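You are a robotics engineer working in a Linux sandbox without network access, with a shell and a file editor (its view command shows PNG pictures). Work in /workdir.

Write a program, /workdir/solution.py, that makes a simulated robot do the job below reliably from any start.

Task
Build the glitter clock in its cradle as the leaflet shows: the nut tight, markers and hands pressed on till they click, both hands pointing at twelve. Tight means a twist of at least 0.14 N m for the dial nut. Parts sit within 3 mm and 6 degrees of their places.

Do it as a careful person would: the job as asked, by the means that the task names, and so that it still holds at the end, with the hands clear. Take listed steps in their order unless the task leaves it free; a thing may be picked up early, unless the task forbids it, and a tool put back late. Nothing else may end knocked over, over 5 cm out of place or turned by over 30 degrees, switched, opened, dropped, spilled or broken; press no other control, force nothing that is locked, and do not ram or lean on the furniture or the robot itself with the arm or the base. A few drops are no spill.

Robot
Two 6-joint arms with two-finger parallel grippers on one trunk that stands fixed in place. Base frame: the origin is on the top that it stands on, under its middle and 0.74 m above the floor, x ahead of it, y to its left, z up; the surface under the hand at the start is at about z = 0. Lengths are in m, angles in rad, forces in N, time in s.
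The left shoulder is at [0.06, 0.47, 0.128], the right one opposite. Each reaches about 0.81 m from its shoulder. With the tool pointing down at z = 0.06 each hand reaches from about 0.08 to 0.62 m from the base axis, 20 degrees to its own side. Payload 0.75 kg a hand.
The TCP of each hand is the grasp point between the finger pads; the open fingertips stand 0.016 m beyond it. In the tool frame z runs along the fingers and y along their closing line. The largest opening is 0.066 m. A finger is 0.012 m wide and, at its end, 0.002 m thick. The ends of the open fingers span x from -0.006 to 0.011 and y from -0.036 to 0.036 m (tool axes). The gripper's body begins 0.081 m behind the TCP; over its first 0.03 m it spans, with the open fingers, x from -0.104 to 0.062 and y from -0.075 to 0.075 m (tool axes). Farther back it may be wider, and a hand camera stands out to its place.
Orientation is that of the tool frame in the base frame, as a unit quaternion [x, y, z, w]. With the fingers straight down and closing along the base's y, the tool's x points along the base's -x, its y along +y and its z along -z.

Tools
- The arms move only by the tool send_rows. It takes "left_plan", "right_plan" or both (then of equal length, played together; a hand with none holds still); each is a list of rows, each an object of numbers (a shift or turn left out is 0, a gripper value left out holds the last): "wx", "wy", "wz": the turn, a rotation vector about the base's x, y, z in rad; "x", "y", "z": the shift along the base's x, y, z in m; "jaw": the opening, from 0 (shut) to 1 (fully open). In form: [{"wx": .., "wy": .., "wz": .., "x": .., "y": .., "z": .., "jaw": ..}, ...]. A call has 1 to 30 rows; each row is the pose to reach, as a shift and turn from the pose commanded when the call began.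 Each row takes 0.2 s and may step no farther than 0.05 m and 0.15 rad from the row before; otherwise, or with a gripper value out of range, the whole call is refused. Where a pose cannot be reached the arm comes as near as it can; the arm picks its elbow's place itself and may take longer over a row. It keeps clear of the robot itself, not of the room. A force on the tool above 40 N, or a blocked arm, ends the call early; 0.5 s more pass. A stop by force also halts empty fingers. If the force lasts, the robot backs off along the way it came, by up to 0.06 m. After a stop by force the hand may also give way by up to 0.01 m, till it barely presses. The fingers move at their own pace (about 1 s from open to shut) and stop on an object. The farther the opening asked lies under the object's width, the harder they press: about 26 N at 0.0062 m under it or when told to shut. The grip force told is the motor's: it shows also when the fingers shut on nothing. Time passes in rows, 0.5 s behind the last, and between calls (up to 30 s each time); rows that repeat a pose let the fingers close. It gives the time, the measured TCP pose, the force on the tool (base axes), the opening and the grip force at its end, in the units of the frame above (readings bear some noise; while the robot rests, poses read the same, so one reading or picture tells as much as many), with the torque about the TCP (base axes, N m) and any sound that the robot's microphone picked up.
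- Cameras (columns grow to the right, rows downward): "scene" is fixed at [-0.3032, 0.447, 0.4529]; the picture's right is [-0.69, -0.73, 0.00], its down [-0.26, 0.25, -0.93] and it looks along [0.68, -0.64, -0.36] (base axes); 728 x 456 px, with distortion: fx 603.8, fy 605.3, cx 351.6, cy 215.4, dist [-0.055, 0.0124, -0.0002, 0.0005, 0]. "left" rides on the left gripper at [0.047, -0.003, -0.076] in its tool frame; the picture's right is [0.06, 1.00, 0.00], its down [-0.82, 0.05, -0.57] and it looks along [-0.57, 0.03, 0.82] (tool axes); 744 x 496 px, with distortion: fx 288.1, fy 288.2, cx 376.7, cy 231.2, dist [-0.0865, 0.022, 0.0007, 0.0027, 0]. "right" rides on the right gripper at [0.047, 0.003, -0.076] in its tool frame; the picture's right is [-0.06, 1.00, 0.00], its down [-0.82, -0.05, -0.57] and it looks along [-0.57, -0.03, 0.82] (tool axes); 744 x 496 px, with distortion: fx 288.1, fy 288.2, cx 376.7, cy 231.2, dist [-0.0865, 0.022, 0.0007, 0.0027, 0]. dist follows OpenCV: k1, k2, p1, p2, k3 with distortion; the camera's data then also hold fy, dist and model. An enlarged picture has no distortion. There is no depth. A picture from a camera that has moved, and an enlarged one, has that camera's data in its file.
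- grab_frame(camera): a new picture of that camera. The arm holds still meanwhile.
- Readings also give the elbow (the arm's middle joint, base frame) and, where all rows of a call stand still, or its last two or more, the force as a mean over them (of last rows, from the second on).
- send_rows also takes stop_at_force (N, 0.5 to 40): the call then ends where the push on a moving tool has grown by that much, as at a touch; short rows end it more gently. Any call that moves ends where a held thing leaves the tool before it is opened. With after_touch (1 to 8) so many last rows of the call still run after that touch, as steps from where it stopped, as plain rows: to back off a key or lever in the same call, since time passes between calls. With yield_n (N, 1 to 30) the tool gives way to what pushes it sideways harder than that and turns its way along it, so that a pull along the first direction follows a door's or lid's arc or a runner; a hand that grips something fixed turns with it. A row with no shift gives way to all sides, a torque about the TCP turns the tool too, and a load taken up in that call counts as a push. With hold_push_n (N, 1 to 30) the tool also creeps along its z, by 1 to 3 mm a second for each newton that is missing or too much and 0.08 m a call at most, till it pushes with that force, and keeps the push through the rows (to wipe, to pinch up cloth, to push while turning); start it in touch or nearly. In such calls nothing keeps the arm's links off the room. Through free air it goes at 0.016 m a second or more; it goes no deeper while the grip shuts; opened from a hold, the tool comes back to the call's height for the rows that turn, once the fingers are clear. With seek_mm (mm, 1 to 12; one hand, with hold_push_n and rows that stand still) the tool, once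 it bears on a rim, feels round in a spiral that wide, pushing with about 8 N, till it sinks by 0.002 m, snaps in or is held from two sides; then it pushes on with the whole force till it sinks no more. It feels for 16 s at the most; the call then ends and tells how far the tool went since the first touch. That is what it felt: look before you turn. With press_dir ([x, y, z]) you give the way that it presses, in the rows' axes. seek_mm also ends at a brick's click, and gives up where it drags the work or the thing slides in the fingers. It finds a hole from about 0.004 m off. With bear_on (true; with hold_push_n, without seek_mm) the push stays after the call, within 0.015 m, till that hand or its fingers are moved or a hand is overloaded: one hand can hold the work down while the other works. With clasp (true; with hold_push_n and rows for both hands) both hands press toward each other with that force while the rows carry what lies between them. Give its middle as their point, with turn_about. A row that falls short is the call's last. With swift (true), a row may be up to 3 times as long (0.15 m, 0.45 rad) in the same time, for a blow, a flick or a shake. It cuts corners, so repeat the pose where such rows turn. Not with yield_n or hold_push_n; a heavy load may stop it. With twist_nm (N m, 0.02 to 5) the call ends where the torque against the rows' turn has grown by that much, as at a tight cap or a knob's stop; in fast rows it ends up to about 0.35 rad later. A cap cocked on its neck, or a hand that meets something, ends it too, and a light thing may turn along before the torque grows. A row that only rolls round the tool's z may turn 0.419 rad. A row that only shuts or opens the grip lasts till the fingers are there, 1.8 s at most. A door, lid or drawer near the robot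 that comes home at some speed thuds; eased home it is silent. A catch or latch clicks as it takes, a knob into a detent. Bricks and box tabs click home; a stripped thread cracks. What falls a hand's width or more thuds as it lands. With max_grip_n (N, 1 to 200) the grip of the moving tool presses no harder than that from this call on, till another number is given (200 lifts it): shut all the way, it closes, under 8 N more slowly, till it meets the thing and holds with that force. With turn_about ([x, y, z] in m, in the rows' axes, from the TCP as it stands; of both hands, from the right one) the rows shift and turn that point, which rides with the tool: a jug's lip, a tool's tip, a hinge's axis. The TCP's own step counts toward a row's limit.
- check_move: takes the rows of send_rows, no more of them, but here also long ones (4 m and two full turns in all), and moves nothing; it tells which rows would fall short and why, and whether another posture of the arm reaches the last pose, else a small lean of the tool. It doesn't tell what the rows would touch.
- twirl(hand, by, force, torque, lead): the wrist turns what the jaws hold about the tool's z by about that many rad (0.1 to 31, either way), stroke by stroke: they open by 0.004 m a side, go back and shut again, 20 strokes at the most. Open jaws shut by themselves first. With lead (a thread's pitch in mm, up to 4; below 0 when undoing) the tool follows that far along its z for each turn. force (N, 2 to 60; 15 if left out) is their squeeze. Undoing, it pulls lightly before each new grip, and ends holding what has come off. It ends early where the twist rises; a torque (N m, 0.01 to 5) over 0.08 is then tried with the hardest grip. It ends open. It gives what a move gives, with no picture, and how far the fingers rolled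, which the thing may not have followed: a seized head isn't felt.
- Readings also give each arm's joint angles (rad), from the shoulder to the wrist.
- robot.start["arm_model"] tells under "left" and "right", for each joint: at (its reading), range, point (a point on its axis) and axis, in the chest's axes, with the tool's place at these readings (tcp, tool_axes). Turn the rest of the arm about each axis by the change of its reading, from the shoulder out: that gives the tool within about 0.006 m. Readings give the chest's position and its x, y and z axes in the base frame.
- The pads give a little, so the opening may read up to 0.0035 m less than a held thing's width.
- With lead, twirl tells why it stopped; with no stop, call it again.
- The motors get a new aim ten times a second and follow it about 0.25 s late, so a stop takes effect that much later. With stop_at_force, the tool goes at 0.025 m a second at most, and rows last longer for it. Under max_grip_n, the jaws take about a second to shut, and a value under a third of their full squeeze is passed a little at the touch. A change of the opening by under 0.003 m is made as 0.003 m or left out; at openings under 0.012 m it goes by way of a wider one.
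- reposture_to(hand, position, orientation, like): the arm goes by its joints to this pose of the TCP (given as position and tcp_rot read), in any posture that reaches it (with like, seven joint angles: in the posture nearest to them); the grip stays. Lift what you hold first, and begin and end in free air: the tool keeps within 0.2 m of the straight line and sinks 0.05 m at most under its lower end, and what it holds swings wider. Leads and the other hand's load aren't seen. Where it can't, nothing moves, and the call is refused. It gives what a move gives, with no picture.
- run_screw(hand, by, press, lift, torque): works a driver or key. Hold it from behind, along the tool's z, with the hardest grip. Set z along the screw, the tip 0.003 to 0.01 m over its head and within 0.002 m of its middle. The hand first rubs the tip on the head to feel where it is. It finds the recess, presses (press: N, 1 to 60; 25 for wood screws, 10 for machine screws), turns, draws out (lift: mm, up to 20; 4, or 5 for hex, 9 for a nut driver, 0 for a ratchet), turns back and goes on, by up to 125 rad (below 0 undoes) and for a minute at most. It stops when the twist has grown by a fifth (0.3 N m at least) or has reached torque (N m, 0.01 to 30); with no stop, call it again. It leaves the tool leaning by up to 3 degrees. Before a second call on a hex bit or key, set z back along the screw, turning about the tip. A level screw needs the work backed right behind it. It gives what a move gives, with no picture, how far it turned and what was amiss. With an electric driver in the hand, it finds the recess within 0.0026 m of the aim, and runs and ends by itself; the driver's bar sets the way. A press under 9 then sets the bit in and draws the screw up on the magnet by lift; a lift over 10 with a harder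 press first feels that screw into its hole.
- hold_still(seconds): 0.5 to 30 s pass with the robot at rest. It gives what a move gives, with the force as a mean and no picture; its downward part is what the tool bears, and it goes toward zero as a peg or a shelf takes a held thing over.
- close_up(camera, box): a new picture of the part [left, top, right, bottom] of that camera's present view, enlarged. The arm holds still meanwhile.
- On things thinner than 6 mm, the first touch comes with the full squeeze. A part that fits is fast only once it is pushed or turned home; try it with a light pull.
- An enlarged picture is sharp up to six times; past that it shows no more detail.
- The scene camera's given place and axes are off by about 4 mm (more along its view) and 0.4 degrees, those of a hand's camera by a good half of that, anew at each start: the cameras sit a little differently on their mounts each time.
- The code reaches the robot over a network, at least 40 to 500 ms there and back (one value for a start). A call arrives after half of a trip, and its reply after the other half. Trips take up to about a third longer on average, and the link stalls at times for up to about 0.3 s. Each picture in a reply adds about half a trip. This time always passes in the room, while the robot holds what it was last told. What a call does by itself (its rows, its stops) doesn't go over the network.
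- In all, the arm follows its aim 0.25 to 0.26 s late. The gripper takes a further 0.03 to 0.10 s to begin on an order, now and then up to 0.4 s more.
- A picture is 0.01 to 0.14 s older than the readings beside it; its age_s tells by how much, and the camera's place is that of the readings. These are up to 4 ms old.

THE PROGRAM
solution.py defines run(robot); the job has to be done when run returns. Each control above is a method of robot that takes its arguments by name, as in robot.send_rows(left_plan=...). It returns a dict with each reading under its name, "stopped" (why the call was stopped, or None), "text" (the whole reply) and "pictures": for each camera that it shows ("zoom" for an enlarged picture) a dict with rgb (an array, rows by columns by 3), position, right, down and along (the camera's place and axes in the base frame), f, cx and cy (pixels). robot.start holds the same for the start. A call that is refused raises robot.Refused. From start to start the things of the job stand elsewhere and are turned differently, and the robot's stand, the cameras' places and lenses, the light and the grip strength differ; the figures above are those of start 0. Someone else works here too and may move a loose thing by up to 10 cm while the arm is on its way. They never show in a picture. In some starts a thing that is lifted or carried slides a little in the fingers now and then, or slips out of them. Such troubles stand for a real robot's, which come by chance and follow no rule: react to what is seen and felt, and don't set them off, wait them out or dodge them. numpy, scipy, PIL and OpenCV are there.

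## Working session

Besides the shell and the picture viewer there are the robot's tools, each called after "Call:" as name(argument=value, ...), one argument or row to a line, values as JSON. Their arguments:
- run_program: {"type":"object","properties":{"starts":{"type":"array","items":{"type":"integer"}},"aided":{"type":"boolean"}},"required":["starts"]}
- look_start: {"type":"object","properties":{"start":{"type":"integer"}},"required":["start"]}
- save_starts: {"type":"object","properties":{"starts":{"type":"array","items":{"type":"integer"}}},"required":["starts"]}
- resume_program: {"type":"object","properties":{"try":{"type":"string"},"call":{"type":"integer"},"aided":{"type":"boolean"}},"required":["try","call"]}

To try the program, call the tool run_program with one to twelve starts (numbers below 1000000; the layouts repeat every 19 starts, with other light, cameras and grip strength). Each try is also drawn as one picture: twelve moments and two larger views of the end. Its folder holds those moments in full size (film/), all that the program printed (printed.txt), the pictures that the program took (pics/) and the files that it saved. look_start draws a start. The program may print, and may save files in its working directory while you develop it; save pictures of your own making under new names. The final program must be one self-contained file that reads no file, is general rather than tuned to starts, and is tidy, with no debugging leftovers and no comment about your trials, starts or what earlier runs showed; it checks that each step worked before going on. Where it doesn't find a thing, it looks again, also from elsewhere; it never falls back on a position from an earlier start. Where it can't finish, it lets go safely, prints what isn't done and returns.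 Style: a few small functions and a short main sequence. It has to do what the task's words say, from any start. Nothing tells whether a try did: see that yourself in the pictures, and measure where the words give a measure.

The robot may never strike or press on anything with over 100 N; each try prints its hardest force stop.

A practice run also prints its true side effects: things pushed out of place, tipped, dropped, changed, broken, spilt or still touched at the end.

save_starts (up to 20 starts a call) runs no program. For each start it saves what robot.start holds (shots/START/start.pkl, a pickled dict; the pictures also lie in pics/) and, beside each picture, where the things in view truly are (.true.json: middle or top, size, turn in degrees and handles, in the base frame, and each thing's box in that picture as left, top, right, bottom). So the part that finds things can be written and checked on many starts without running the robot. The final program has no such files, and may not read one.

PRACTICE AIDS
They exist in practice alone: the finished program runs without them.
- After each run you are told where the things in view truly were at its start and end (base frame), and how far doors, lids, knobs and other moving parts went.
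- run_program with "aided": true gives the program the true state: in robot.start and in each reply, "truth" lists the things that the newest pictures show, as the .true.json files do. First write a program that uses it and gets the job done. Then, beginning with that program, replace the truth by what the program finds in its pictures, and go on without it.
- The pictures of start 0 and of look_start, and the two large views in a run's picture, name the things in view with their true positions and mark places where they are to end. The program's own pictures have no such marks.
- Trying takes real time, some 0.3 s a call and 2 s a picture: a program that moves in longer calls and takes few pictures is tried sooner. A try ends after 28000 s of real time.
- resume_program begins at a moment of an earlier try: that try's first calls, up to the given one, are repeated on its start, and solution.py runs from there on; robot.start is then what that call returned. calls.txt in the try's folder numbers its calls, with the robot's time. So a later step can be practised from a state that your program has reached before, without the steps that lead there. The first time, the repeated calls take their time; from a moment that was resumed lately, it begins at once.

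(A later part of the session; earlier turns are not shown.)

```bash
cd /workdir/dev; cat src/c_arm.py src/d_scene.py src/e_survey.py
```

```text
from b_vision import *  # DEV


# ---------------------------------------------------------------- the arm

class Trouble(Exception):
    """A step did not work out as it should."""


FULL_OPENING, SAFE_HEIGHT = 0.066, 0.065
ROW_KEYS = ("x", "y", "z", "wx", "wy", "wz")
HOME, WRIST = np.array([0, 0.05, -0.1, 0, 1.62, 0]), np.array([-0.05, 0, -0.15, 1])
# What the readings miss: the shoulder's place and lean, joint zeros, sag under gravity, the camera's mount.
ERROR_SPREAD = np.repeat([0.008, 0.005, 0.04, 0.015, 0.004, 0.005], [3, 2, 6, 4, 3, 3])
FRICTION, FRICTION_PER_REACH = np.array([1.5, 2, 4, 2.5, 3.5, 1]) / 1000, np.array([0, 35, 8, 0, 0, 0]) / 1000
# How far each joint's aim must lead, per N m at the shoulder, for a push straight down.
GIVE = np.array([0, 1, 0.37, 0, 0, 0]) / 215
# Cuts through a finger, in mm: z, least and greatest x, its inner and outer side beyond half the opening.
FINGER = [(0, -5.5, 5.5, 0, 2), (-5, -7.5, 6.6, 0.5, 4), (-10, -9.4, 7.7, 1, 6.3), (-16, -11.7, 9, 1.5, 9),
          (-26, -15.5, 11, 2.6, 13.3), (-36, -19.5, 13, 3.8, 17.5), (-52, -26, 16.5, 5.5, 24.5), (-72, -32, 25, 7.5, 28)]
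BODY = MM * np.array([(x, y, -93) for x in (-27, 21) for y in range(-78, 79, 26)]
                     + [(x, y, -111) for x in (-112, -85, -58) for y in (-28, 0, 28)]
                     + [(x, y, z) for x, z in ((47, -76), (64, -89)) for y in (-14, 14)]
                     + [(x, y, z) for x in (-40, 35) for y in (-40, 40) for z in (-145, -215)])
# The robot keeps its hand this far from a block of these half sizes at the foot of its arm.
FOOT_DISTANCE, FOOT = 0.097, np.array([0.029, 0.022, 0.042])


def finger_points(opening, side, margin=0.0):
    return np.array([(x * MM + np.sign(x) * margin, side * (opening / 2 + y), z * MM + margin)
                     for z, low, high, inner, outer in FINGER for x in (low, 0, high)
                     for y in (inner * MM - margin, outer * MM + margin)])


def gripper_points(opening):
    return np.vstack([finger_points(opening, -1), finger_points(opening, 1), BODY])


class Arm:
    """One arm. Poses given to it and by it are true ones; it turns them into readings with its error model."""

    def __init__(self, robot, side, scene):
        self.robot, self.side, self.scene = robot, side, scene
        self.shoulder = np.array([0.06, 0.47 if side == "left" else -0.47, 0.128])
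        self.errors, self.tint, self.calibrated, self.rounds = np.zeros(21), np.ones(3), False, 0
        self.partner, self.load, self.hold, self.held_width, self.snapped = None, None, None, 0.0, False
        self.shunned = []
        self.note(robot.start)
        self.aimed = self.joints
        self.mount = inv(self.reading) @ camera_pose(robot.start["pictures"][side])

    def note(self, reply):
        """Take over the readings of a reply; tells why the call was stopped, if it was."""
        side = self.side
        axes = Rotation.from_quat(reply[side + "_tcp_rot"]).as_matrix()
        self.reading = pose(reply[side + "_position"], axes) @ pose(TIP)
        self.joints, self.width = solve_joints(self.reading, self.shoulder), reply[side + "_width"]
        self.force, self.reply = np.array(reply[side + "_ft_force"]), reply
        text = reply.get("text", "")
        if "snap" in text or "pop" in text:
            self.snapped = text.rfind("snap") > text.rfind("pop")
        stopped = reply.get("stopped") or "out of reach" * ("out of reach" in text)
        if stopped:
            self.aimed = self.joints
        if self.load:
            self.follow_load()
        return stopped

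    def follow_load(self):
        """Move the load along with the hand. When the movement slips, the fingers may catch it again by its shaft."""
        load = self.load
        load.pose = self.tool @ self.hold
        if self.width < 0.7 * self.held_width:
            self.width = self.held_width = self.robot.hold_still(seconds=1.5)[self.side + "_width"]
            if self.width > 1.5 * MM:
                self.hold = pose((0, 0, 0.025 * (load.shape is MOVEMENT))) @ self.hold
            else:
                self.load, load.pose, load.askew = None, levelled(load.pose, 0), load.shape in (MOVEMENT, DIAL)
            raise Trouble(f"the {load.shape.name} has slipped {'in' if self.load else 'out of'} the fingers")

    def true_tool(self, joints, errors=None):
        errors = self.errors if errors is None else errors
        frames, angles = link_frames(joints, self.shoulder), joints + errors[5:11]
        for index in range(1, 5):
            lever = frames[-1][..., :3, 3] - frames[index - 1][..., :3, 3]
            angles[..., index] += errors[10 + index] * np.cross(frames[index][..., :3, LINKS[index][0]], lever)[..., 2]
        return pose(self.shoulder) @ from_vector([*errors[:5], 0]) @ link_frames(angles, np.zeros(3))[-1]

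    def true_camera(self, joints, errors=None):
        errors = self.errors if errors is None else errors
        return self.true_tool(joints, errors) @ self.mount @ from_vector(errors[15:])

    @property
    def tool(self):
        return self.true_tool(self.joints)

    def joints_for(self, tool):
        joints = wanted = solve_joints(tool, self.shoulder, 0.997)
        for _ in range(3):
            joints = joints + wrapped(wanted - solve_joints(self.true_tool(joints), self.shoulder))
        return joints

    def bearing(self, point):
        return np.arctan2(point[1] - self.shoulder[1], point[0] - self.shoulder[0])

    def points(self, joints, opening, ignore=()):
        """Points all over the gripper and what it holds, in these postures."""
        solids = [] if self.load in (None, *ignore) else self.load.shape.bulk
        load = [moved(self.hold, solid[::1 + len(solid) // 40]) for solid in solids]
        return moved(self.true_tool(joints), np.vstack([gripper_points(opening), *load]))

    def gap(self, joints, opening, ignore=()):
        """How clear of everything the gripper, its load and the arm are in these postures."""
        frames = link_frames(joints, self.shoulder)
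        elbow = (frames[1] @ pose((-UPPER_ARM[0], 0, 0)))[..., None, :3, 3]
        past_foot = np.abs(moved(frames[-1], gripper_points(FULL_OPENING)) - self.shoulder * (1, 1, 0)) - FOOT
        return np.min([self.scene.gap(self.points(joints, opening, ignore), (*ignore, self.load)),
                       self.scene.room_gap(elbow) - 0.06, norm(np.maximum(past_foot, 0), axis=-1).min(-1) - FOOT_DISTANCE], 0)

    def awkwardness(self, tools, opening, ignore=(), least=0.0005, ample=0.008):
        """How strained, cramped or near to a pose that failed each of these tool poses is; infinite if impossible."""
        joints, total = self.joints_for(tools), np.full(tools.shape[:-2], np.inf)
        valid = ((joints > JOINT_LOW) & (joints < JOINT_HIGH)).all(-1)
        valid &= solve_joints(tools, self.shoulder)[..., 2] > JOINT_LOW[2]
        if valid.any():
            gaps = self.gap(joints[valid], opening, ignore)
            strain = (np.maximum(np.abs(joints[valid] - HOME) - (9, 0.8, 0.8, 0.6, 0.7, 1.6), 0) ** 2).sum(1)
            total[valid] = np.where(gaps < least, np.inf, strain + 4 * ramp(gaps, ample, least) ** 2)
        for tool in self.shunned:
            total += 20 * ramp(norm((tools - tool) @ WRIST, axis=-1), 0.1, 0.03)
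        return total

    def in_steps(self, start, goal, step):
        """Postures from one to another, so close together that the tool moves no more than a step between them."""
        tools = link_frames(np.linspace(start, goal, 11), self.shoulder)[-1]
        moves = difference(tools[1:], tools[:-1])
        count = max(norm(moves[:, :3], axis=1).max() / step, norm(moves[:, 3:], axis=1).max() / min(0.14, 4 * step))
        return np.linspace(start, goal, int(10 * count) + 2)[1:]

    def send(self, aims, opening=None, **options):
        """Change the joints' aims as these do from their first; tells why the arm was stopped, if it was."""
        aims = np.array(aims) - aims[0] + self.aimed
        path = link_frames(aims, self.shoulder)[-1] @ pose(-TIP)
        for first in range(0, len(path) - 1, 22):
            rows = [dict(zip(ROW_KEYS, step)) for step in difference(path[first + 1:first + 23], path[first]).tolist()]
            if opening is not None:
                rows[0]["jaw"] = float(np.clip(opening / FULL_OPENING, 0, 1))
            self.aimed = aims[first + len(rows)]
            stopped = self.note(self.robot.send_rows(**{self.side + "_plan": rows}, **options))
            if stopped:
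                return stopped

    def anchor(self):
        """Command the present pose outright, so that the joints' aims are known exactly."""
        self.aimed, tcp = self.joints, self.reading @ pose(-TIP)
        self.note(self.robot.reposture_to(hand=self.side, position=tcp[:3, 3].tolist(), like=self.reply[self.side + "_joint angles"],
                                          orientation=Rotation.from_matrix(tcp[:3, :3]).as_quat().tolist()))

    def roll(self, angle, step=0.38, **options):
        """Turn the last joint alone."""
        angles = np.r_[np.linspace(0, angle, int(abs(angle) / step) + 2), angle]
        return self.send(np.outer(angles, np.eye(6)[5]), **options)

    def play(self, postures, rest, opening=None, **options):
        """Send the arm through these postures, leading each joint by the angle that its friction swallows."""
        reach = norm(link_frames(postures[-1], np.zeros(3))[-1][:2, 3])
        friction, lead, aims = FRICTION + reach * FRICTION_PER_REACH, np.zeros(6), [self.joints]
        for before, after in zip([self.joints, *postures], postures):
            lead = np.clip(lead + 20 * (after - before), -friction, friction)
            aims.extend(self.in_steps(aims[-1], after + lead, 0.046))
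        return self.send(aims + aims[-1:] * rest + [postures[-1]], opening, **options)

    def route(self, tool, opening, margin):
        """Postures that lead to a pose through free air, rising toward the home posture as far as is needed."""
        ends, routes = np.array([self.joints, self.joints_for(tool)]), []
        for blend in (0, 0.1, 0.2, 0.35, 0.6, 1):
            corners = [ends[0], *(ends + blend * (HOME - ends) * (0, 1, 1, 1, 1, 0)), ends[1]]
            probes = np.vstack([self.in_steps(a, b, 0.008) for a, b in zip([ends[0], *corners], corners)])
            gaps, heights = self.gap(probes, opening), self.points(probes, opening)[..., 2].min(1)
            away = norm(self.true_tool(probes)[:, None, :2, 3] - self.true_tool(ends)[:, :2, 3], axis=2)
            lack = max((np.minimum((gaps[[0, -1]] - MM + away / 6).min(1), margin) - gaps).max(),
                       (np.minimum((heights[[0, -1]] - 5 * MM + away / 2).min(1), SAFE_HEIGHT) - heights).max())
            routes.append((lack, corners))
            if lack < 0:
                break
        lack, corners = min(routes, key=lambda route: route[0])
        lack > 0 and log("  CRAMPED", round(lack * 1e3, 1), [round(route[0] * 1e3) for route in routes])  # DEV
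        if lack > margin + 0.01:
            raise Trouble(f"the {self.side} arm has no free way")
        return corners

    def travel(self, tool, opening=None, step=0.035, margin=0.015):
        corners = self.route(tool, max(self.width, opening or 0), margin)
        legs = [self.in_steps(a, b, step) for a, b in zip(corners, corners[1:]) if norm(a - b) > 0]
        stopped = self.play(np.vstack(legs or corners[-1:]), 3, opening)
        if stopped:
            self.shunned.append(tool)
            raise Trouble(f"the {self.side} arm was stopped on its way: {stopped}")

    def glide(self, tool, step=0.01, rest=4, opening=None, **options):
        """Go straight to a near pose; tells why the arm was stopped, if it was."""
        start = self.tool
        move = to_vector(inv(start) @ tool)
        count = int(max(norm(move[:3]) / step, norm(move[3:]) / min(0.13, 10 * step))) + 1
        joints = self.joints_for(start @ from_vector(np.linspace(0, 1, count + 1)[1:, None] * move))
        return self.play(joints, rest, opening, **options)

    def settle(self, tool, tolerance=0.7 * MM, tries=5):
        """Creep up to a pose until the soft joints have really got there."""
        for _ in range(tries):
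            miss = difference(tool, self.tool)
            log("   settle", np.round(miss * 1e3, 1))  # DEV
            if norm(miss[:2]) < tolerance and abs(miss[2]) < 3 * tolerance and norm(miss[3:]) < 1.5 * DEG:
                return
            if self.glide(tool):
                raise Trouble("the hand met something")

    def feel(self, tools):
        """Go through poses that something may keep the hand from, and stop pressing on it afterwards."""
        joints = self.joints_for(tools)
        if self.play(joints, 3):
            raise Trouble("the hand met something")
        self.send([joints[-1], self.joints])

    def lower(self, tool):
        """Come gently down to a pose; tells how far above it the hand has stayed."""
        height = (self.tool - tool)[2, 3] - 2 * MM
        self.feel(pose([(0, 0, z) for z in np.linspace(height, -MM, int(abs(height) / (3 * MM)) + 2)]) @ tool)
        log("   lower", np.round(difference(self.tool, tool) * 1e3, 1), self.force)  # DEV
        return (self.tool - tool)[2, 3]

    def push(self, *forces):
        """Add these forces, one after the other, to a push straight down: the soft joints aim past the touch."""
        return self.send(np.outer([0, *forces], norm(self.reading[:2, 3] - self.shoulder[:2]) * GIVE))

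    def press(self, force):
        self.push(*force * np.array([0.3, 0.55, 0.75, 0.9, 1, 1, 1, 1, 0.6, 0.3, 0, 0, 0]))

    def grip(self, opening, **options):
        self.play(self.joints[None], 5, opening, **options)

    def develop(self, data):
        """The picture for a camera's data, with the camera where it truly was."""
        joints = solve_joints(camera_pose(data) @ inv(self.mount), self.shoulder)
        fingers = [moved(self.true_tool(joints), finger_points(data["opening"], side, MM)) for side in (-1, 1)]
        picture = Picture(data, self.true_camera(joints), self.tint, fingers)
        picture.data, picture.joints = data, joints
        return picture

    def picture(self, target=None, radius=None, of_load=False):
        """A wide picture, or an enlarged one of what lies within a radius round the target."""
        if target is None:
            data = self.robot.grab_frame(camera=self.side)["pictures"][self.side]
        else:
            lens = Picture(self.robot.start["pictures"][self.side], self.true_camera(self.joints))
            middle, half = np.clip(lens.project(target), 40, lens.size - 40), radius * lens.pixels_per_metre(target)
            corners = np.clip(middle + np.outer((-1, 1), (1.2, 1)) * max(half, 41), 0, lens.size - 1)
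            data = self.robot.close_up(camera=self.side, box=corners.astype(int).ravel().tolist())["pictures"]["zoom"]
        log_picture(self, data)  # DEV
        picture = self.develop({**data, "opening": self.width})
        if self.load and not of_load:
            picture.hide(self.load.solids(MM if radius else 5 * MM))
        return picture

    def view(self, target, distance, yaws, slants, drops, costs=0.0, least=0.02):
        """The best tool pose that shows the target from this distance, or None.

        The line of sight has a yaw and a slant from the vertical; `drop` puts it below the picture's middle.
        """
        yaws, slants, drops, costs = (grid.ravel() for grid in np.broadcast_arrays(yaws, slants, drops, costs))
        sight = 35 * DEG + drops
        behind = np.c_[np.sin(sight), 0 * sight, -np.cos(sight)] * distance - self.mount[:3, 3]
        tools = pose(target) @ downward(self.bearing(target) + yaws, slants - sight) @ pose(behind)
        costs = costs + self.awkwardness(tools, FULL_OPENING, least=least, ample=least + 0.02)
        return tools[costs.argmin()] if np.isfinite(costs.min()) else None
from c_arm import *  # DEV


# ---------------------------------------------------------------- what stands on the table

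class Thing:
    """Something in the scene: `sure` once it was seen from close by, `fitted` once it is part of the clock."""

    def __init__(self, shape, frame, seen_from=None):
        self.shape, self.pose, self.seen_from = shape, frame, seen_from
        self.sure, self.fitted, self.askew, self.setbacks, self.turned = False, False, False, 0, 0

    @property
    def place(self):
        return self.pose[:3, 3]

    @property
    def middle(self):
        return (self.pose @ pose(self.shape.middle))[:3, 3]

    def solids(self, margin=0.0):
        return [moved(self.pose, solid + margin * np.sign(solid - solid.mean(0))) for solid in self.shape.bulk]


TRUNK = Shape("trunk", black, [lathe((75, 0), (75, 110)), lathe((55, 0), (55, 700))])
ARM_BASE = Shape("arm base", black, [lathe((105, 0), (105, 25)), lathe((70, 0), (70, 150))])
STAND = Shape("stand", brown, [lathe((45, 0), (45, 45))])
BIG = [TRAY, CRADLE, MOVEMENT, DIAL]
MAP_STEP, MAP_CORNER, MAP_SIZE = 0.005, np.array([-0.3, -0.9]), (240, 340)
GROUND = np.stack([*np.meshgrid(*[MAP_CORNER[i] + MAP_STEP * np.arange(MAP_SIZE[i]) for i in (0, 1)], indexing="ij"),
                   np.zeros(MAP_SIZE)], -1)


def distance_map(blocked):
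    return cv2.distanceTransform((~blocked).astype(np.uint8), cv2.DIST_L2, 5) * MAP_STEP


def look_up(ground_map, points):
    cells = np.clip(np.round((points[..., :2] - MAP_CORNER) / MAP_STEP), 0, np.array(MAP_SIZE) - 1).astype(int)
    return ground_map[cells[..., 0], cells[..., 1]]


def tidied(mask, holes, specks):
    closed = cv2.morphologyEx(mask.astype(np.uint8), cv2.MORPH_CLOSE, np.ones((holes, holes)))
    return cv2.morphologyEx(closed, cv2.MORPH_OPEN, np.ones((specks, specks))) > 0


class Scene:
    """The known things, maps of the distance to the walls and leaflet and to cloth, and a lost part's material."""

    def __init__(self):
        self.stand = Thing(STAND, pose((0, 0, -1)))
        self.fixed = [self.stand, Thing(TRUNK, pose())] + [Thing(ARM_BASE, pose((0.06, y, 0))) for y in (-0.47, 0.47)]
        self.things, self.missing = [], None
        self.room = self.cloth = np.ones(MAP_SIZE)

    def the(self, shape):
        return next((thing for thing in self.things if thing.shape is shape), None)

    def built_in(self, shape):
        return next((thing for thing in self.things if thing.shape is shape and thing.fitted), None)

    def loose(self):
        return [thing for thing in self.things if thing.shape not in BIG and not thing.fitted]

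    def move(self, thing, frame):
        """Note a thing's new pose; the parts of the clock move together, and by less than an eighth of a turn."""
        if thing.fitted:
            frame = min(frame @ turns(4), key=lambda each: abs(heading(inv(thing.pose) @ each)))
        change = frame @ inv(thing.pose)
        for other in self.things:
            if other is thing or other.fitted and thing.fitted:
                other.pose = change @ other.pose

    def level(self, place):
        """The height of what a small thing rests on at this place."""
        for shape, top in ((DIAL, FACE), (TRAY, 5 * MM)):
            thing = self.the(shape)
            if thing and shape.distance(moved(inv(thing.pose), np.array([[*place[:2], thing.place[2]]])))[0] < 0:
                return thing.place[2] + top
        return 0.0

    def table_in(self, picture):
        """Which pixels of a picture are clear of the walls and the leaflet."""
        pixels = np.stack(np.meshgrid(*[np.arange(2, length, 4) for length in picture.size]), -1)
        free = look_up(self.room, picture.on_level(pixels, 0)).reshape(pixels.shape[:2]) > 0.008
        return cv2.resize(free.astype(np.uint8), tuple(picture.size)) > 0

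    def room_gap(self, points):
        leaning = points - points[..., 2:] * (0.3, 0, 0)
        return look_up(self.room, leaning).min(-1)

    def gap(self, points, ignore=()):
        """The least distance from each set of points to anything."""
        gaps = np.minimum(points[..., 2], outside(look_up(self.cloth, points) - MAP_STEP, points[..., 2] - 0.045))
        gaps = np.minimum(gaps.min(-1), self.room_gap(points) - MAP_STEP)
        low, high = points.reshape(-1, 3).min(0), points.reshape(-1, 3).max(0)
        for thing in self.fixed + self.things:
            extent = (thing.shape.radius + 0.05,) * 2 + (0.1,)
            if thing not in ignore and (thing.place > low - extent).all() and (thing.place < high + extent).all():
                gaps = np.minimum(gaps, thing.shape.distance(moved(inv(thing.pose), points)).min(-1))
        return gaps

    def chart(self, pictures, dial):
        """Make the maps from wide pictures: the walls and the leaflet are paler than the table."""
        total, weight, cloth = np.zeros((3, *MAP_SIZE))
        for picture in map(copy.copy, pictures):
            picture.hide(dial.solids(0.015))
            pixels = picture.project(GROUND)
            shown = picture.shows(pixels) & ((GROUND - picture.camera[:3, 3]) @ picture.camera[:3, 2] > 0.1)
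            colours = picture.sample(pixels)
            share = shown * picture.likeness(plain, colours)
            total, weight = total + share * picture.likeness(paleness, colours), weight + share
            cloth += shown * (picture.likeness(navy, colours) - 2 * share)
        sums = [cv2.GaussianBlur(layer, (0, 0), 1) + 1e-4 * cv2.GaussianBlur(layer, (0, 0), 12) for layer in (total, weight)]
        shade = sums[0] / (sums[1] + 1e-12)
        x, y = GROUND[..., 0], GROUND[..., 1]
        table = np.median(shade[(abs(x - 0.35) < 0.1) & (abs(y + 0.25) < 0.3)])
        tall = tidied((shade > table + 0.055) & ((x > 0.35) & (y < 0.1) | (x > 0.6) | (x > 0.25) & (y < -0.55)), 3, 13)
        tall = np.logical_or.accumulate(tall | tall[int((0.3 - MAP_CORNER[0]) / MAP_STEP)])
        self.room = distance_map(tall) - distance_map(~tall)
        self.cloth = distance_map(tidied(tidied((cloth > 0.3) & (x > 0.1) & (y > 0), 1, 5), 25, 1))


# ---------------------------------------------------------------- recognising the large things

def best_fit(pictures, shape, guesses, slack, reaches, count=160):
    return max((Fit(pictures, shape, guess, slack, reaches, count) for guess in guesses), key=lambda fit: fit.match)


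def twelve_direction(picture, middle):
    """The dial's yaw from its colours: it is blue at nine and red at three."""
    points = middle + MM * np.array([(x, y, 0) for x in range(-55, 56, 5) for y in range(-55, 56, 5)
                                     if np.hypot(x, y) < 55])
    pixels = picture.project(points)
    redness = picture.likeness(lambda red, blue, light: red - blue / 2, picture.sample(pixels[None]))[0]
    shown = picture.shows(pixels)
    slope = np.linalg.lstsq(np.c_[points[:, :2], np.ones(len(points))][shown], redness[shown], rcond=None)[0]
    return np.arctan2(slope[1], slope[0])


def wall_contrast(picture, frame):
    """How much brighter the wall round the cradle's pocket and notch is than the shade on its two sides."""
    x, y = np.meshgrid(np.arange(-45, 46), np.arange(-45, 52))
    block, pocket, notch = (np.maximum(abs(x) - width / 2, abs(y - middle) - length / 2)
                            for width, length, middle in ((73, 83, 5), (57.5, 57.5, 0), (19, 40, 19)))
    beside = np.maximum(block, -np.minimum(pocket, notch))
    light = np.log(picture.sample(picture.project(moved(frame, MM * np.dstack([x, y, 35 + 0 * x]))))[..., 0] + 10)
    return light[abs(beside + 2) < 1.5].mean() - light[abs(beside - 1.5) < 1.1].mean()


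def spot(picture, shape, level, tilt=0):
    """Fits for all that looks like this large thing in a picture, at about this level and tilt."""
    sides, leans = shape.size[:2], [turn @ spin(0, tilt) @ inv(turn) for turn in turns(6 if tilt else 1)]
    top = level + shape.solids[0][:, 2].max()
    for blob in blobs(picture, shape.material, top, 0.6 * sides.min(), 9):
        if blob.width < 0.75 * sides.min() or blob.length > 1.25 * sides.max() + 0.025:
            continue
        if shape is DIAL:
            blob.middle = cv2.minEnclosingCircle(blob.edge / np.float32(MM))[0] * np.array(MM)
            yaws = twelve_direction(picture, np.array([*blob.middle, top])) + np.array([0, -12, 12]) * DEG
        else:
            yaws = blob.direction + np.arange(1, 5, 2 if shape is TRAY else 1) * np.pi / 2
        yield best_fit([picture], shape, [pose((*blob.middle, level)) @ lean @ spin(2, yaw) for lean in leans for yaw in yaws],
                       (15, 15, 10, 4, 4, 15), (12,) * (3 if tilt else 1) + (6, 3), 240)
from d_scene import *  # DEV


# ---------------------------------------------------------------- looking round and calibrating

# Where the hands look round from: bearing (degrees) and distance from the shoulder, height, pitch (degrees).
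LOOKOUTS = {"right": [(-10, 0.3, 0.26, 0), (-10, 0.24, 0.2, -15), (40, 0.24, 0.2, -15), (70, 0.24, 0.2, -15),
                      (50, 0.3, 0.26, 0), (50, 0.5, 0.26, 15), (60, 0.45, 0.26, 0), (70, 0.5, 0.26, 15)],
            "left": [(-75, 0.3, 0.25, -10), (-65, 0.36, 0.25, -10), (-45, 0.4, 0.25, 0)]}
PARKING = {"right": (25, 0.27, 0.26, 0), "left": (-5, 0.26, 0.24, 0)}
# Distance, and in degrees the line of sight's yaw, its slant and how far below the picture's middle it lies.
CALIBRATION_VIEWS = [(0.26, 0, 10, 10), (0.36, 0, 30, 0), (0.25, 0, 50, 15), (0.3, -70, 20, 15), (0.2, -140, 30, 5),
                     (0.2, -40, 45, 10), (0.18, 0, 5, 15), (0.2, 40, 45, 10), (0.22, 70, 25, 10), (0.2, 140, 30, 5)]
LOOSELY = (15, 15, 10, 4, 4, 10)


def station(arm, bearing, distance, height, pitch):
    place = arm.shoulder * (1, 1, 0) + (distance * np.cos(bearing * DEG), distance * np.sin(bearing * DEG), height)
    return pose(place) @ downward(bearing * DEG, pitch * DEG)


def park(arm):
    parking = station(arm, *PARKING[arm.side])
    if norm(arm.tool[:3, 3] - parking[:3, 3]) > 0.04:
        arm.travel(parking)


def look_round(arm):
    """Wide pictures of the whole table, each time from slightly different places."""
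    pictures, shift = [], np.array([(0, 0, 0, 0), (7, 0.01, 0.01, 2), (3, -0.02, 0.03, -4)])[arm.rounds % 3]
    arm.rounds += 1
    for lookout in LOOKOUTS[arm.side]:
        arm.travel(station(arm, *lookout + shift), None if arm.load else FULL_OPENING)
        pictures.append(arm.picture())
    if arm.calibrated:
        return pictures
    arm.tint = table_tint([picture.data for picture in pictures])
    return [arm.develop(picture.data) for picture in pictures]


def adjust(arm, landmark, fits, freedom):
    """Find the arm's errors, and the landmark's place, that explain these fits; tells how far off each stays."""
    joints = np.array([fit.pictures[0].joints for fit in fits])
    seen = np.array([inv(fit.pictures[0].camera) @ fit.pose for fit in fits])
    noise = inv([fit.information + np.eye(6) for fit in fits]) + np.diag(np.repeat([0.2 * MM, 0.0007], 3) ** 2)
    weights, start = inv(np.linalg.cholesky(noise)), landmark.pose
    spread = np.r_[ERROR_SPREAD, freedom, freedom, 10 * freedom]

    def placed(values):
        return start @ pose((*values[21:23], 0)) @ spin(2, values[23])

    def misfit(values):
        gaps = to_vector(inv(arm.true_camera(joints, values[:21]) @ seen) @ placed(values))
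        return np.r_[(weights @ gaps[..., None]).ravel(), values / spread]

    result = least_squares(misfit, np.r_[arm.errors, 0, 0, 0], x_scale=spread, loss="soft_l1", f_scale=3, ftol=1e-4)
    arm.errors, landmark.pose = result.x[:21], placed(result.x)
    return np.sqrt(np.mean(result.fun[:-24].reshape(-1, 6) ** 2, 1))


def calibrate(arm, landmark):
    """Learn what the arm's readings miss by looking at one thing from many sides."""
    shape, fits = landmark.shape, []
    asides, shares = np.meshgrid(np.arange(-45, 46, 15), (1, 0.75, 0.5))
    for distance, yaw, slant, drop in CALIBRATION_VIEWS:
        top = landmark.place + (0, 0, shape.height)
        tool = arm.view(top, distance, (yaw + asides) * DEG, slant * shares * DEG, drop * DEG,
                        (asides / 30) ** 2 + 3 * (1 - shares), least=0.03)
        if tool is None:
            continue
        arm.travel(tool, margin=0.03)
        picture = arm.picture(top, shape.radius + 0.025)
        guesses = [guess for fit in spot(picture, shape, landmark.place[2]) for guess in fit.pose @ turns(2)
                   if abs(heading(inv(landmark.pose) @ guess)) < 0.25]
        fit = best_fit([picture], shape, [landmark.pose] + guesses, LOOSELY, (12, 6, 3, 1.5, 1), 320)
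        log("  view", np.round(to_vector(inv(landmark.pose) @ fit.pose) * 1e3, 1), round(fit.match, 2))  # DEV
        if fit.match > 0.3:
            fits.append(fit)
            misfits = adjust(arm, landmark, fits, 0.02)
            log("   adjust", np.round(misfits, 1))  # DEV
            if misfits.max() > 2.5:
                del fits[misfits.argmax()]
                adjust(arm, landmark, fits, 0.02)
    if len(fits) < 6:
        raise Trouble(f"the {arm.side} arm's views of the {shape.name} do not agree")
    arm.calibrated = True
    return [fit.pictures[0] for fit in fits]


def learn_dial(arm, dial, pictures):
    """Learn the dial's glitter pattern, and with it refine the arm's errors."""
    for count in (1, len(pictures)):
        pictures, DIAL.pattern = [arm.develop(picture.data) for picture in pictures], None
        dial.pose = Fit(pictures, DIAL, dial.pose, (2, 2, 0.01, 0.01, 0.01, 2), (2, 1, 0.7), 320).pose
        DIAL.pattern = learn_pattern(pictures[:count], dial.pose)
        adjust(arm, dial, [Fit([picture], DIAL, dial.pose, LOOSELY, (3, 1)) for picture in pictures], 0.01)
```

```bash
cd /workdir/dev; cat src/f_parts.py
```

```text
from e_survey import *  # DEV


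# ---------------------------------------------------------------- finding the parts

CHANCE = np.random.default_rng(1)


def look_at(arm, target, distance, yaw, slant):
    """Bring the hand's camera as near to this view of the target as the arm allows."""
    asides, slants = np.arange(-90, 91, 15)[:, None, None], np.array([0, -12, 12, 24])[:, None]
    for factor in (1, 1.3, 1.8):
        tool = arm.view(target, distance * factor, yaw + asides * DEG, (slant + slants) * DEG,
                        np.array([8, 20]) * DEG, (asides / 30) ** 2 + (slants / 12) ** 2 + np.array([0, 0.7]), 0.025)
        if tool is not None:
            return arm.travel(tool, FULL_OPENING)
    raise Trouble(f"the {arm.side} hand cannot get a view")


def in_plain_view(picture, thing):
    sight = thing.middle - picture.camera[:3, 3]
    pixels = picture.project(np.vstack(thing.solids(4 * MM)))
    return norm(sight[:2]) < -1.15 * sight[2] and norm(sight) < 0.5 and picture.shows(pixels).all()


def still_there(picture, thing):
    points = moved(thing.pose, thing.shape.solids[0] * 0.6 + thing.shape.solids[0].mean(0) * 0.4)
    return picture.likeness(thing.shape.material, picture.sample(picture.project(points)[None])).mean() > 0.15


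def unknown(material, length, width):
    return Shape("unknown", material, [slab(length / MM, width / MM, 0.45 * width / MM, (0, 16))])


def sightings(scene, picture):
    """A box round each gold or black patch that is of the size of a small part, or may be a piece of a lost one."""
    dial = scene.the(DIAL)
    face = dial.place + (0, 0, FACE)
    for material, level in itertools.product((gold, black), [0] + [face[2]] * dial.fitted):
        colour, neck = (gold, 1) if material is gold else (jet if level else black, 5)
        for blob in blobs(picture, colour, level + 8 * MM, 7 * MM, neck):
            place = np.array([*blob.middle, level])
            on_dial = norm(picture.on_level(picture.project(place + (0, 0, 8 * MM)), face[2]) - face) < DIAL.radius
            in_the_open = min(look_up(scene.room, place), look_up(scene.cloth, place)) > 0.004 and -0.03 < place[0] < 0.66
            piece = material is scene.missing and blob.width > 6 * MM and norm((place - face)[:2]) < 0.14
            sized = (piece or blob.whole and blob.width > 9 * MM) and blob.width < 0.032 and blob.length < 0.075
            socket = colour is jet and picture.likeness(jet, blob.colours).mean() < 0.55
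            if sized and in_the_open and on_dial == (level > 0) and not socket:
                yield Thing(unknown(material, blob.length, blob.width), pose(place) @ spin(2, blob.direction), picture.camera[:3, 3])


def overlap(thing, other):
    return (thing.shape.material is other.shape.material
            and thing.shape.distance(moved(inv(thing.pose), other.middle[None]))[0] < 5 * MM)


def spot_best(scene, pictures, shape, level):
    """The best fit for a large thing; a fallen dial may lie on the table or on its stand, or lean on something."""
    dial, restings, pictures = scene.the(DIAL), [(level, 0)], [copy.copy(picture) for picture in pictures]
    for picture in pictures:
        if shape is MOVEMENT:
            picture.hide([solid for thing in (*scene.fixed, dial) for solid in thing.solids()])
        if shape is DIAL:
            picture.clear = picture.clear & scene.table_in(picture)
    if shape is DIAL and dial and dial.askew:
        restings += [(0, 0), (STAND.height, 0), (0.032, 22 * DEG)]
    fits = [fit for picture in pictures for resting in restings for fit in spot(picture, shape, *resting)
            if fit.match > 0.45 and look_up(scene.room, fit.pose[:3, 3]) > 0.02]
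    return max(fits, key=lambda fit: fit.support * fit.match, default=None)


def notice(scene, picture):
    """Bring the scene up to date with a wide picture; tells which small things in it are not settled yet."""
    dial, movement = scene.the(DIAL), scene.the(MOVEMENT)
    for thing in map(scene.the, (TRAY, DIAL) if dial.fitted else BIG):
        fit = spot_best(scene, [picture], thing.shape, thing.place[2])
        if (fit and norm((fit.pose[:3, 3] - thing.place) * (1, 1, thing.askew)) > 0.015 + 0.3 * max(0.7 - fit.match, 0)
                and fit.support > 40 + Fit([picture], thing.shape, thing.pose, LOOSELY, (5, 3), 240).support):
            log("  MOVED", thing.shape.name, thing.place * 1e3, fit.pose[:3, 3] * 1e3, fit.match, fit.support)  # DEV
            thing.sure, thing.askew = False, thing.askew and thing is dial
            scene.move(thing, fit.pose if thing.askew else levelled(fit.pose, thing.place[2]))
    picture = copy.copy(picture)
    picture.hide([solid for thing in (*scene.fixed, scene.the(CRADLE), movement)
                  for solid in thing.solids(-14 * MM if thing.shape is TRUNK else 3 * MM)], dial.solids())
    picture.hide([moved(dial.pose, NUMERAL), *movement.solids(3 * MM)[-2:]]
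                 + [solid for thing in scene.things if thing.fitted and thing.shape not in BIG for solid in thing.solids(3 * MM)])
    for thing in scene.loose():
        if in_plain_view(picture, thing) and not (thing.sure and still_there(picture, thing)):
            scene.things.remove(thing)
    fresh = [new for new in sightings(scene, picture) if not any(old.sure and overlap(old, new) for old in scene.loose())]
    scene.things += [new for new in fresh if not any(overlap(old, new) for old in scene.loose())]
    return fresh


def likelihood(pictures, shape, frame):
    """How well each picture on its own shows this shape at about this pose, roughly and in detail."""
    rough = [Fit([picture], shape, frame, (1.5, 1.5, 1.5, 3, 3, 3), (2.5, 1.5, 1.5), 80) for picture in pictures]
    fine = [Fit(fit.pictures, shape, fit.pose, (1, 1, 1, 3, 3, 3), (1, 0.5, 0.4)) for fit in rough]
    return np.mean([fit.match for fit in rough + fine])


def guesses_for(shape, seen, level):
    """Poses in which a part would cover the patch that was seen; glare may have hidden either end of a hand."""
    count = 8 if shape in LYING else 2 if shape.kind in HANDS else 1
    spare = (shape.size[1] - seen.shape.size[0]) / 2
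    for turn in turns(count):
        frame = pose((*seen.middle[:2], level)) @ spin(2, heading(seen.pose) + np.pi / 2) @ turn
        rays = moved(frame, np.vstack(shape.solids)) - seen.seen_from
        patch = moved(inv(seen.pose), seen.seen_from + rays * (seen.middle - seen.seen_from)[2] / rays[:, 2:])
        frame = pose(-seen.pose[:3, :2] @ (patch.max(0) + patch.min(0))[:2] / 2) @ frame
        yield from frame @ pose([(0, spare, 0), (0, -spare, 0)] if shape.kind in HANDS and spare > 3 * MM else [(0, 0, 0)])


def recognise(pictures, seen, level):
    """The part and pose that explain best what these close pictures show of a thing, and how well.

    A clock hand that does not clearly lie flat may be propped up on something, overturned or on its edge.
    """
    def consider(shape, slack, doubt=0.0, props=(pose(),)):
        guesses = [guess @ prop for each in seen[-3:] for guess in guesses_for(shape, each, level) for prop in props]
        best = best_fit(pictures, shape, guesses, slack, (6, 4, 2.5, 1.5, 1), 80).pose
        return [(likelihood(pictures, shape, frame) - doubt, shape, frame)
                for frame in [best] + [best @ spin(2, np.pi)] * (shape in LYING)]

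    flat, propped = (5, 5, 3 if level > 0.01 else 1.5, 10 if level else 1, 1, 25), (5, 5, 8, 15, 6, 25)
    found = [entry for shape in ROUND + HANDS + [POCKETED] * int(0 < level < 0.01) + LYING
             if shape.material is seen[0].shape.material for entry in consider(shape, flat)]
    for hand in [shape for match, shape, _ in found if shape in HANDS and 0.15 < match < 0.7]:
        found += consider(hand, propped, 0.05, [pose((0, 0, 7 * MM)) @ spin(0, -10 * DEG), spin(0, 12 * DEG)])
        found += [entry for shape in TOPPLED if shape.kind is hand for entry in consider(shape, flat, 0.05)]
    log("   recognise", [(entry[1].name, float(round(entry[0], 2))) for entry in found])  # DEV
    return max(found, key=lambda entry: entry[0])


def examine(arm, thing):
    """Look at a small thing from close by and from several sides, to settle what it is and how it lies."""
    def look(yaw):
        look_at(arm, target, 0.2, yaw, 30)
        near = [other for other in notice(scene, arm.picture())
                if other.shape.material is material and norm(other.middle - target) < 0.03]
        seen.extend(sorted(near, key=lambda other: norm(other.middle - target))[:1])
        latest = (seen or [thing])[-1]
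        pictures.append(arm.picture(latest.middle, latest.shape.size.max() / 2 + 0.014))
        return latest.middle

    scene, pictures, material, aside = arm.scene, [], thing.shape.material, CHANCE.uniform(-10, 10)
    seen = [copy.copy(thing)] * (thing.shape.name == "unknown" and thing.seen_from is not None)
    target, thing.sure, from_afar = thing.middle, False, len(seen)
    thing.setbacks += 0.1
    for yaw in (aside - 55, aside + 55):
        target = look(yaw * DEG)
    if seen:
        match, shape, frame = recognise(pictures, seen, scene.level(target))
        if shape in LYING:
            look(wrapped(2 * (heading(frame) - arm.bearing(target))) / 2)
            match, shape, frame = recognise(pictures, seen, scene.level(target))
        if match < 0.35:
            shape, frame = unknown(material, 0.02, 0.02), levelled(pose(target), frame[2, 3])
        thing.shape, thing.pose = shape, frame
        fitted = any(other.fitted and other.shape not in BIG and overlap(other, thing) for other in scene.things)
        thing.sure = (match >= 0.35 or len(seen) > from_afar) and not fitted
        log("  examined", thing.shape.name, np.round(thing.middle * 1e3, 1), round(heading(thing.pose) / DEG), round(match, 2))  # DEV
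    stale = [other for other in scene.loose() if not other.sure and any(overlap(other, each) for each in (thing, *seen))]
    scene.things = [other for other in scene.things if other not in (thing, *stale)] + [thing] * thing.sure


def trace(arm, movement):
    """Find a fallen movement, which may lie aslant or on top of something, by its gold shaft amid black."""
    spots = movement.place * (1, 1, 0) + MM * np.moveaxis(np.mgrid[-100:101:2, -100:101:2, 16:70:2], 0, -1).reshape(101, -1, 3)
    pictures, votes = [], 0
    for yaw in (-75 * DEG, 0, 75 * DEG):
        look_at(arm, movement.middle, 0.24, yaw, 25)
        picture = arm.picture(movement.middle, 0.11)
        pixels, scale = picture.project(spots), picture.pixels_per_metre(movement.middle)
        layer = (cv2.GaussianBlur(picture.likeness(gold), (0, 0), 2 * MM * scale)
                 * cv2.GaussianBlur(picture.likeness(black) * picture.clear, (0, 0), 12 * MM * scale))
        votes = votes + np.log(0.02 + cv2.remap(layer, pixels.astype(np.float32), None, cv2.INTER_LINEAR))
        pictures.append(picture)
    leans = np.array([pose(), *(turns(6) @ spin(0, 20 * DEG))])
    guesses = (pose(spots.reshape(-1, 3)[votes.argmax()]) @ leans[:, None] @ turns(16) @ pose((0, 0, -0.02))).reshape(-1, 4, 4)
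    for keep, reaches in ((12, (8, 5, 3)), (4, (8, 5, 3, 2)), (1, (5, 3, 2, 1.5))):
        fits = sorted((Fit(pictures, MOVEMENT, guess, (3, 3, 3, 12, 12, 15), reaches, 100) for guess in guesses),
                      key=lambda fit: -fit.match)
        guesses = [fit.pose for fit in fits[:keep]]
    log("  traced", to_vector(fits[0].pose) * 1e3, round(fits[0].match, 2))  # DEV
    movement.sure = fits[0].match > 0.23
    movement.pose = fits[0].pose if movement.sure else levelled(arm.scene.the(CRADLE).pose, 0)
    return movement.sure


def measure(arm, thing):
    """Look at the cradle, the movement or the dial from two sides, and settle its pose; tells if it is there."""
    shape, pictures = thing.shape, []
    if thing.askew and shape is MOVEMENT:
        return trace(arm, thing)
    for yaw in (-55 * DEG, 55 * DEG):
        look_at(arm, thing.middle, shape.radius + 0.14, yaw, 15)
        wide = arm.picture()
        fit = spot_best(arm.scene, [wide], shape, thing.place[2]) or Fit([wide], shape, thing.pose, LOOSELY, (8, 5, 3))
        if fit.match < 0.45:
            return False
        if norm(fit.pose[:2, 3] - thing.place[:2]) > 0.006:
            pictures = []
        arm.scene.move(thing, fit.pose if thing.askew else levelled(fit.pose, thing.place[2]))
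        notice(arm.scene, wide)
        pictures.append(arm.picture(thing.middle, shape.radius + 0.02))
    guesses = [thing.pose @ spin(2, turn * np.pi / 2) for turn in range(1 if shape is DIAL else 4)]
    fit = best_fit(pictures, shape, guesses, (10, 10, 1, 0.5, 0.5, 10), (8, 4, 2, 1), 300)
    arm.scene.move(thing, fit.pose)
    thing.sure = fit.match > 0.4
    if shape is CRADLE and not thing.fitted:
        thing.pose = max((fit.pose @ spin(2, turn * np.pi / 2) for turn in range(4)),
                         key=lambda frame: sum(wall_contrast(picture, frame) for picture in pictures))
    log("  measured", shape.name, np.round(thing.place * 1e3, 1), round(heading(thing.pose) / DEG, 1), round(fit.match, 2))  # DEV
    return thing.sure


def search(arm):
    """Look round once more, and give what could not be made out before another chance."""
    for thing in arm.scene.loose():
        thing.sure &= thing.shape.name != "unknown"
    for picture in look_round(arm):
        notice(arm.scene, picture)


def locate(arm, shape):
    """The cradle, the movement or the dial, with its pose settled."""
    thing = arm.scene.the(shape)
    if not thing.sure and not measure(arm, thing):
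        thing.askew = shape is not CRADLE and not thing.fitted
        raise Trouble(f"the {shape.name} cannot be made out")
    return thing


def find(arm, kind):
    """The handiest loose part of this kind, seen from close by, or None; what lies on the dial comes first."""
    def unlikeliness(thing):
        sides = np.sort(thing.shape.size[:2]) - np.sort(kind.size[:2])
        size = 0 if thing.shape.kind is kind else norm(np.maximum(np.abs(sides - (0, 4 * MM)) - (2 * MM, 6 * MM), 0))
        return (norm(thing.place - arm.shoulder) + 30 * size + thing.setbacks
                - 0.5 * (thing.shape.kind is kind) - 1.5 * (thing.place[2] > 0.03))

    for _ in range(20):
        thing = min((thing for thing in arm.scene.loose() if thing.shape.material is kind.material
                     and (thing.shape.kind is kind or not thing.sure)), key=unlikeliness, default=None)
        if thing is None or thing.sure:
            return thing
        examine(arm, thing)


def comb(arm, kind):
    """Find a lost part on or beside the clock, where only a piece of it may show."""
    scene, known = arm.scene, list(arm.scene.things)
    try:
        scene.missing = kind.material
        for yaw in CHANCE.uniform(-20, 20) + np.array([-70, 0, 70]):
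            look_at(arm, scene.the(DIAL).middle, 0.24, yaw * DEG, 25)
            notice(scene, arm.picture())
        return find(arm, kind)
    finally:
        scene.missing, scene.things = None, [thing for thing in scene.things if thing in known or thing.shape.name != "unknown"]
```

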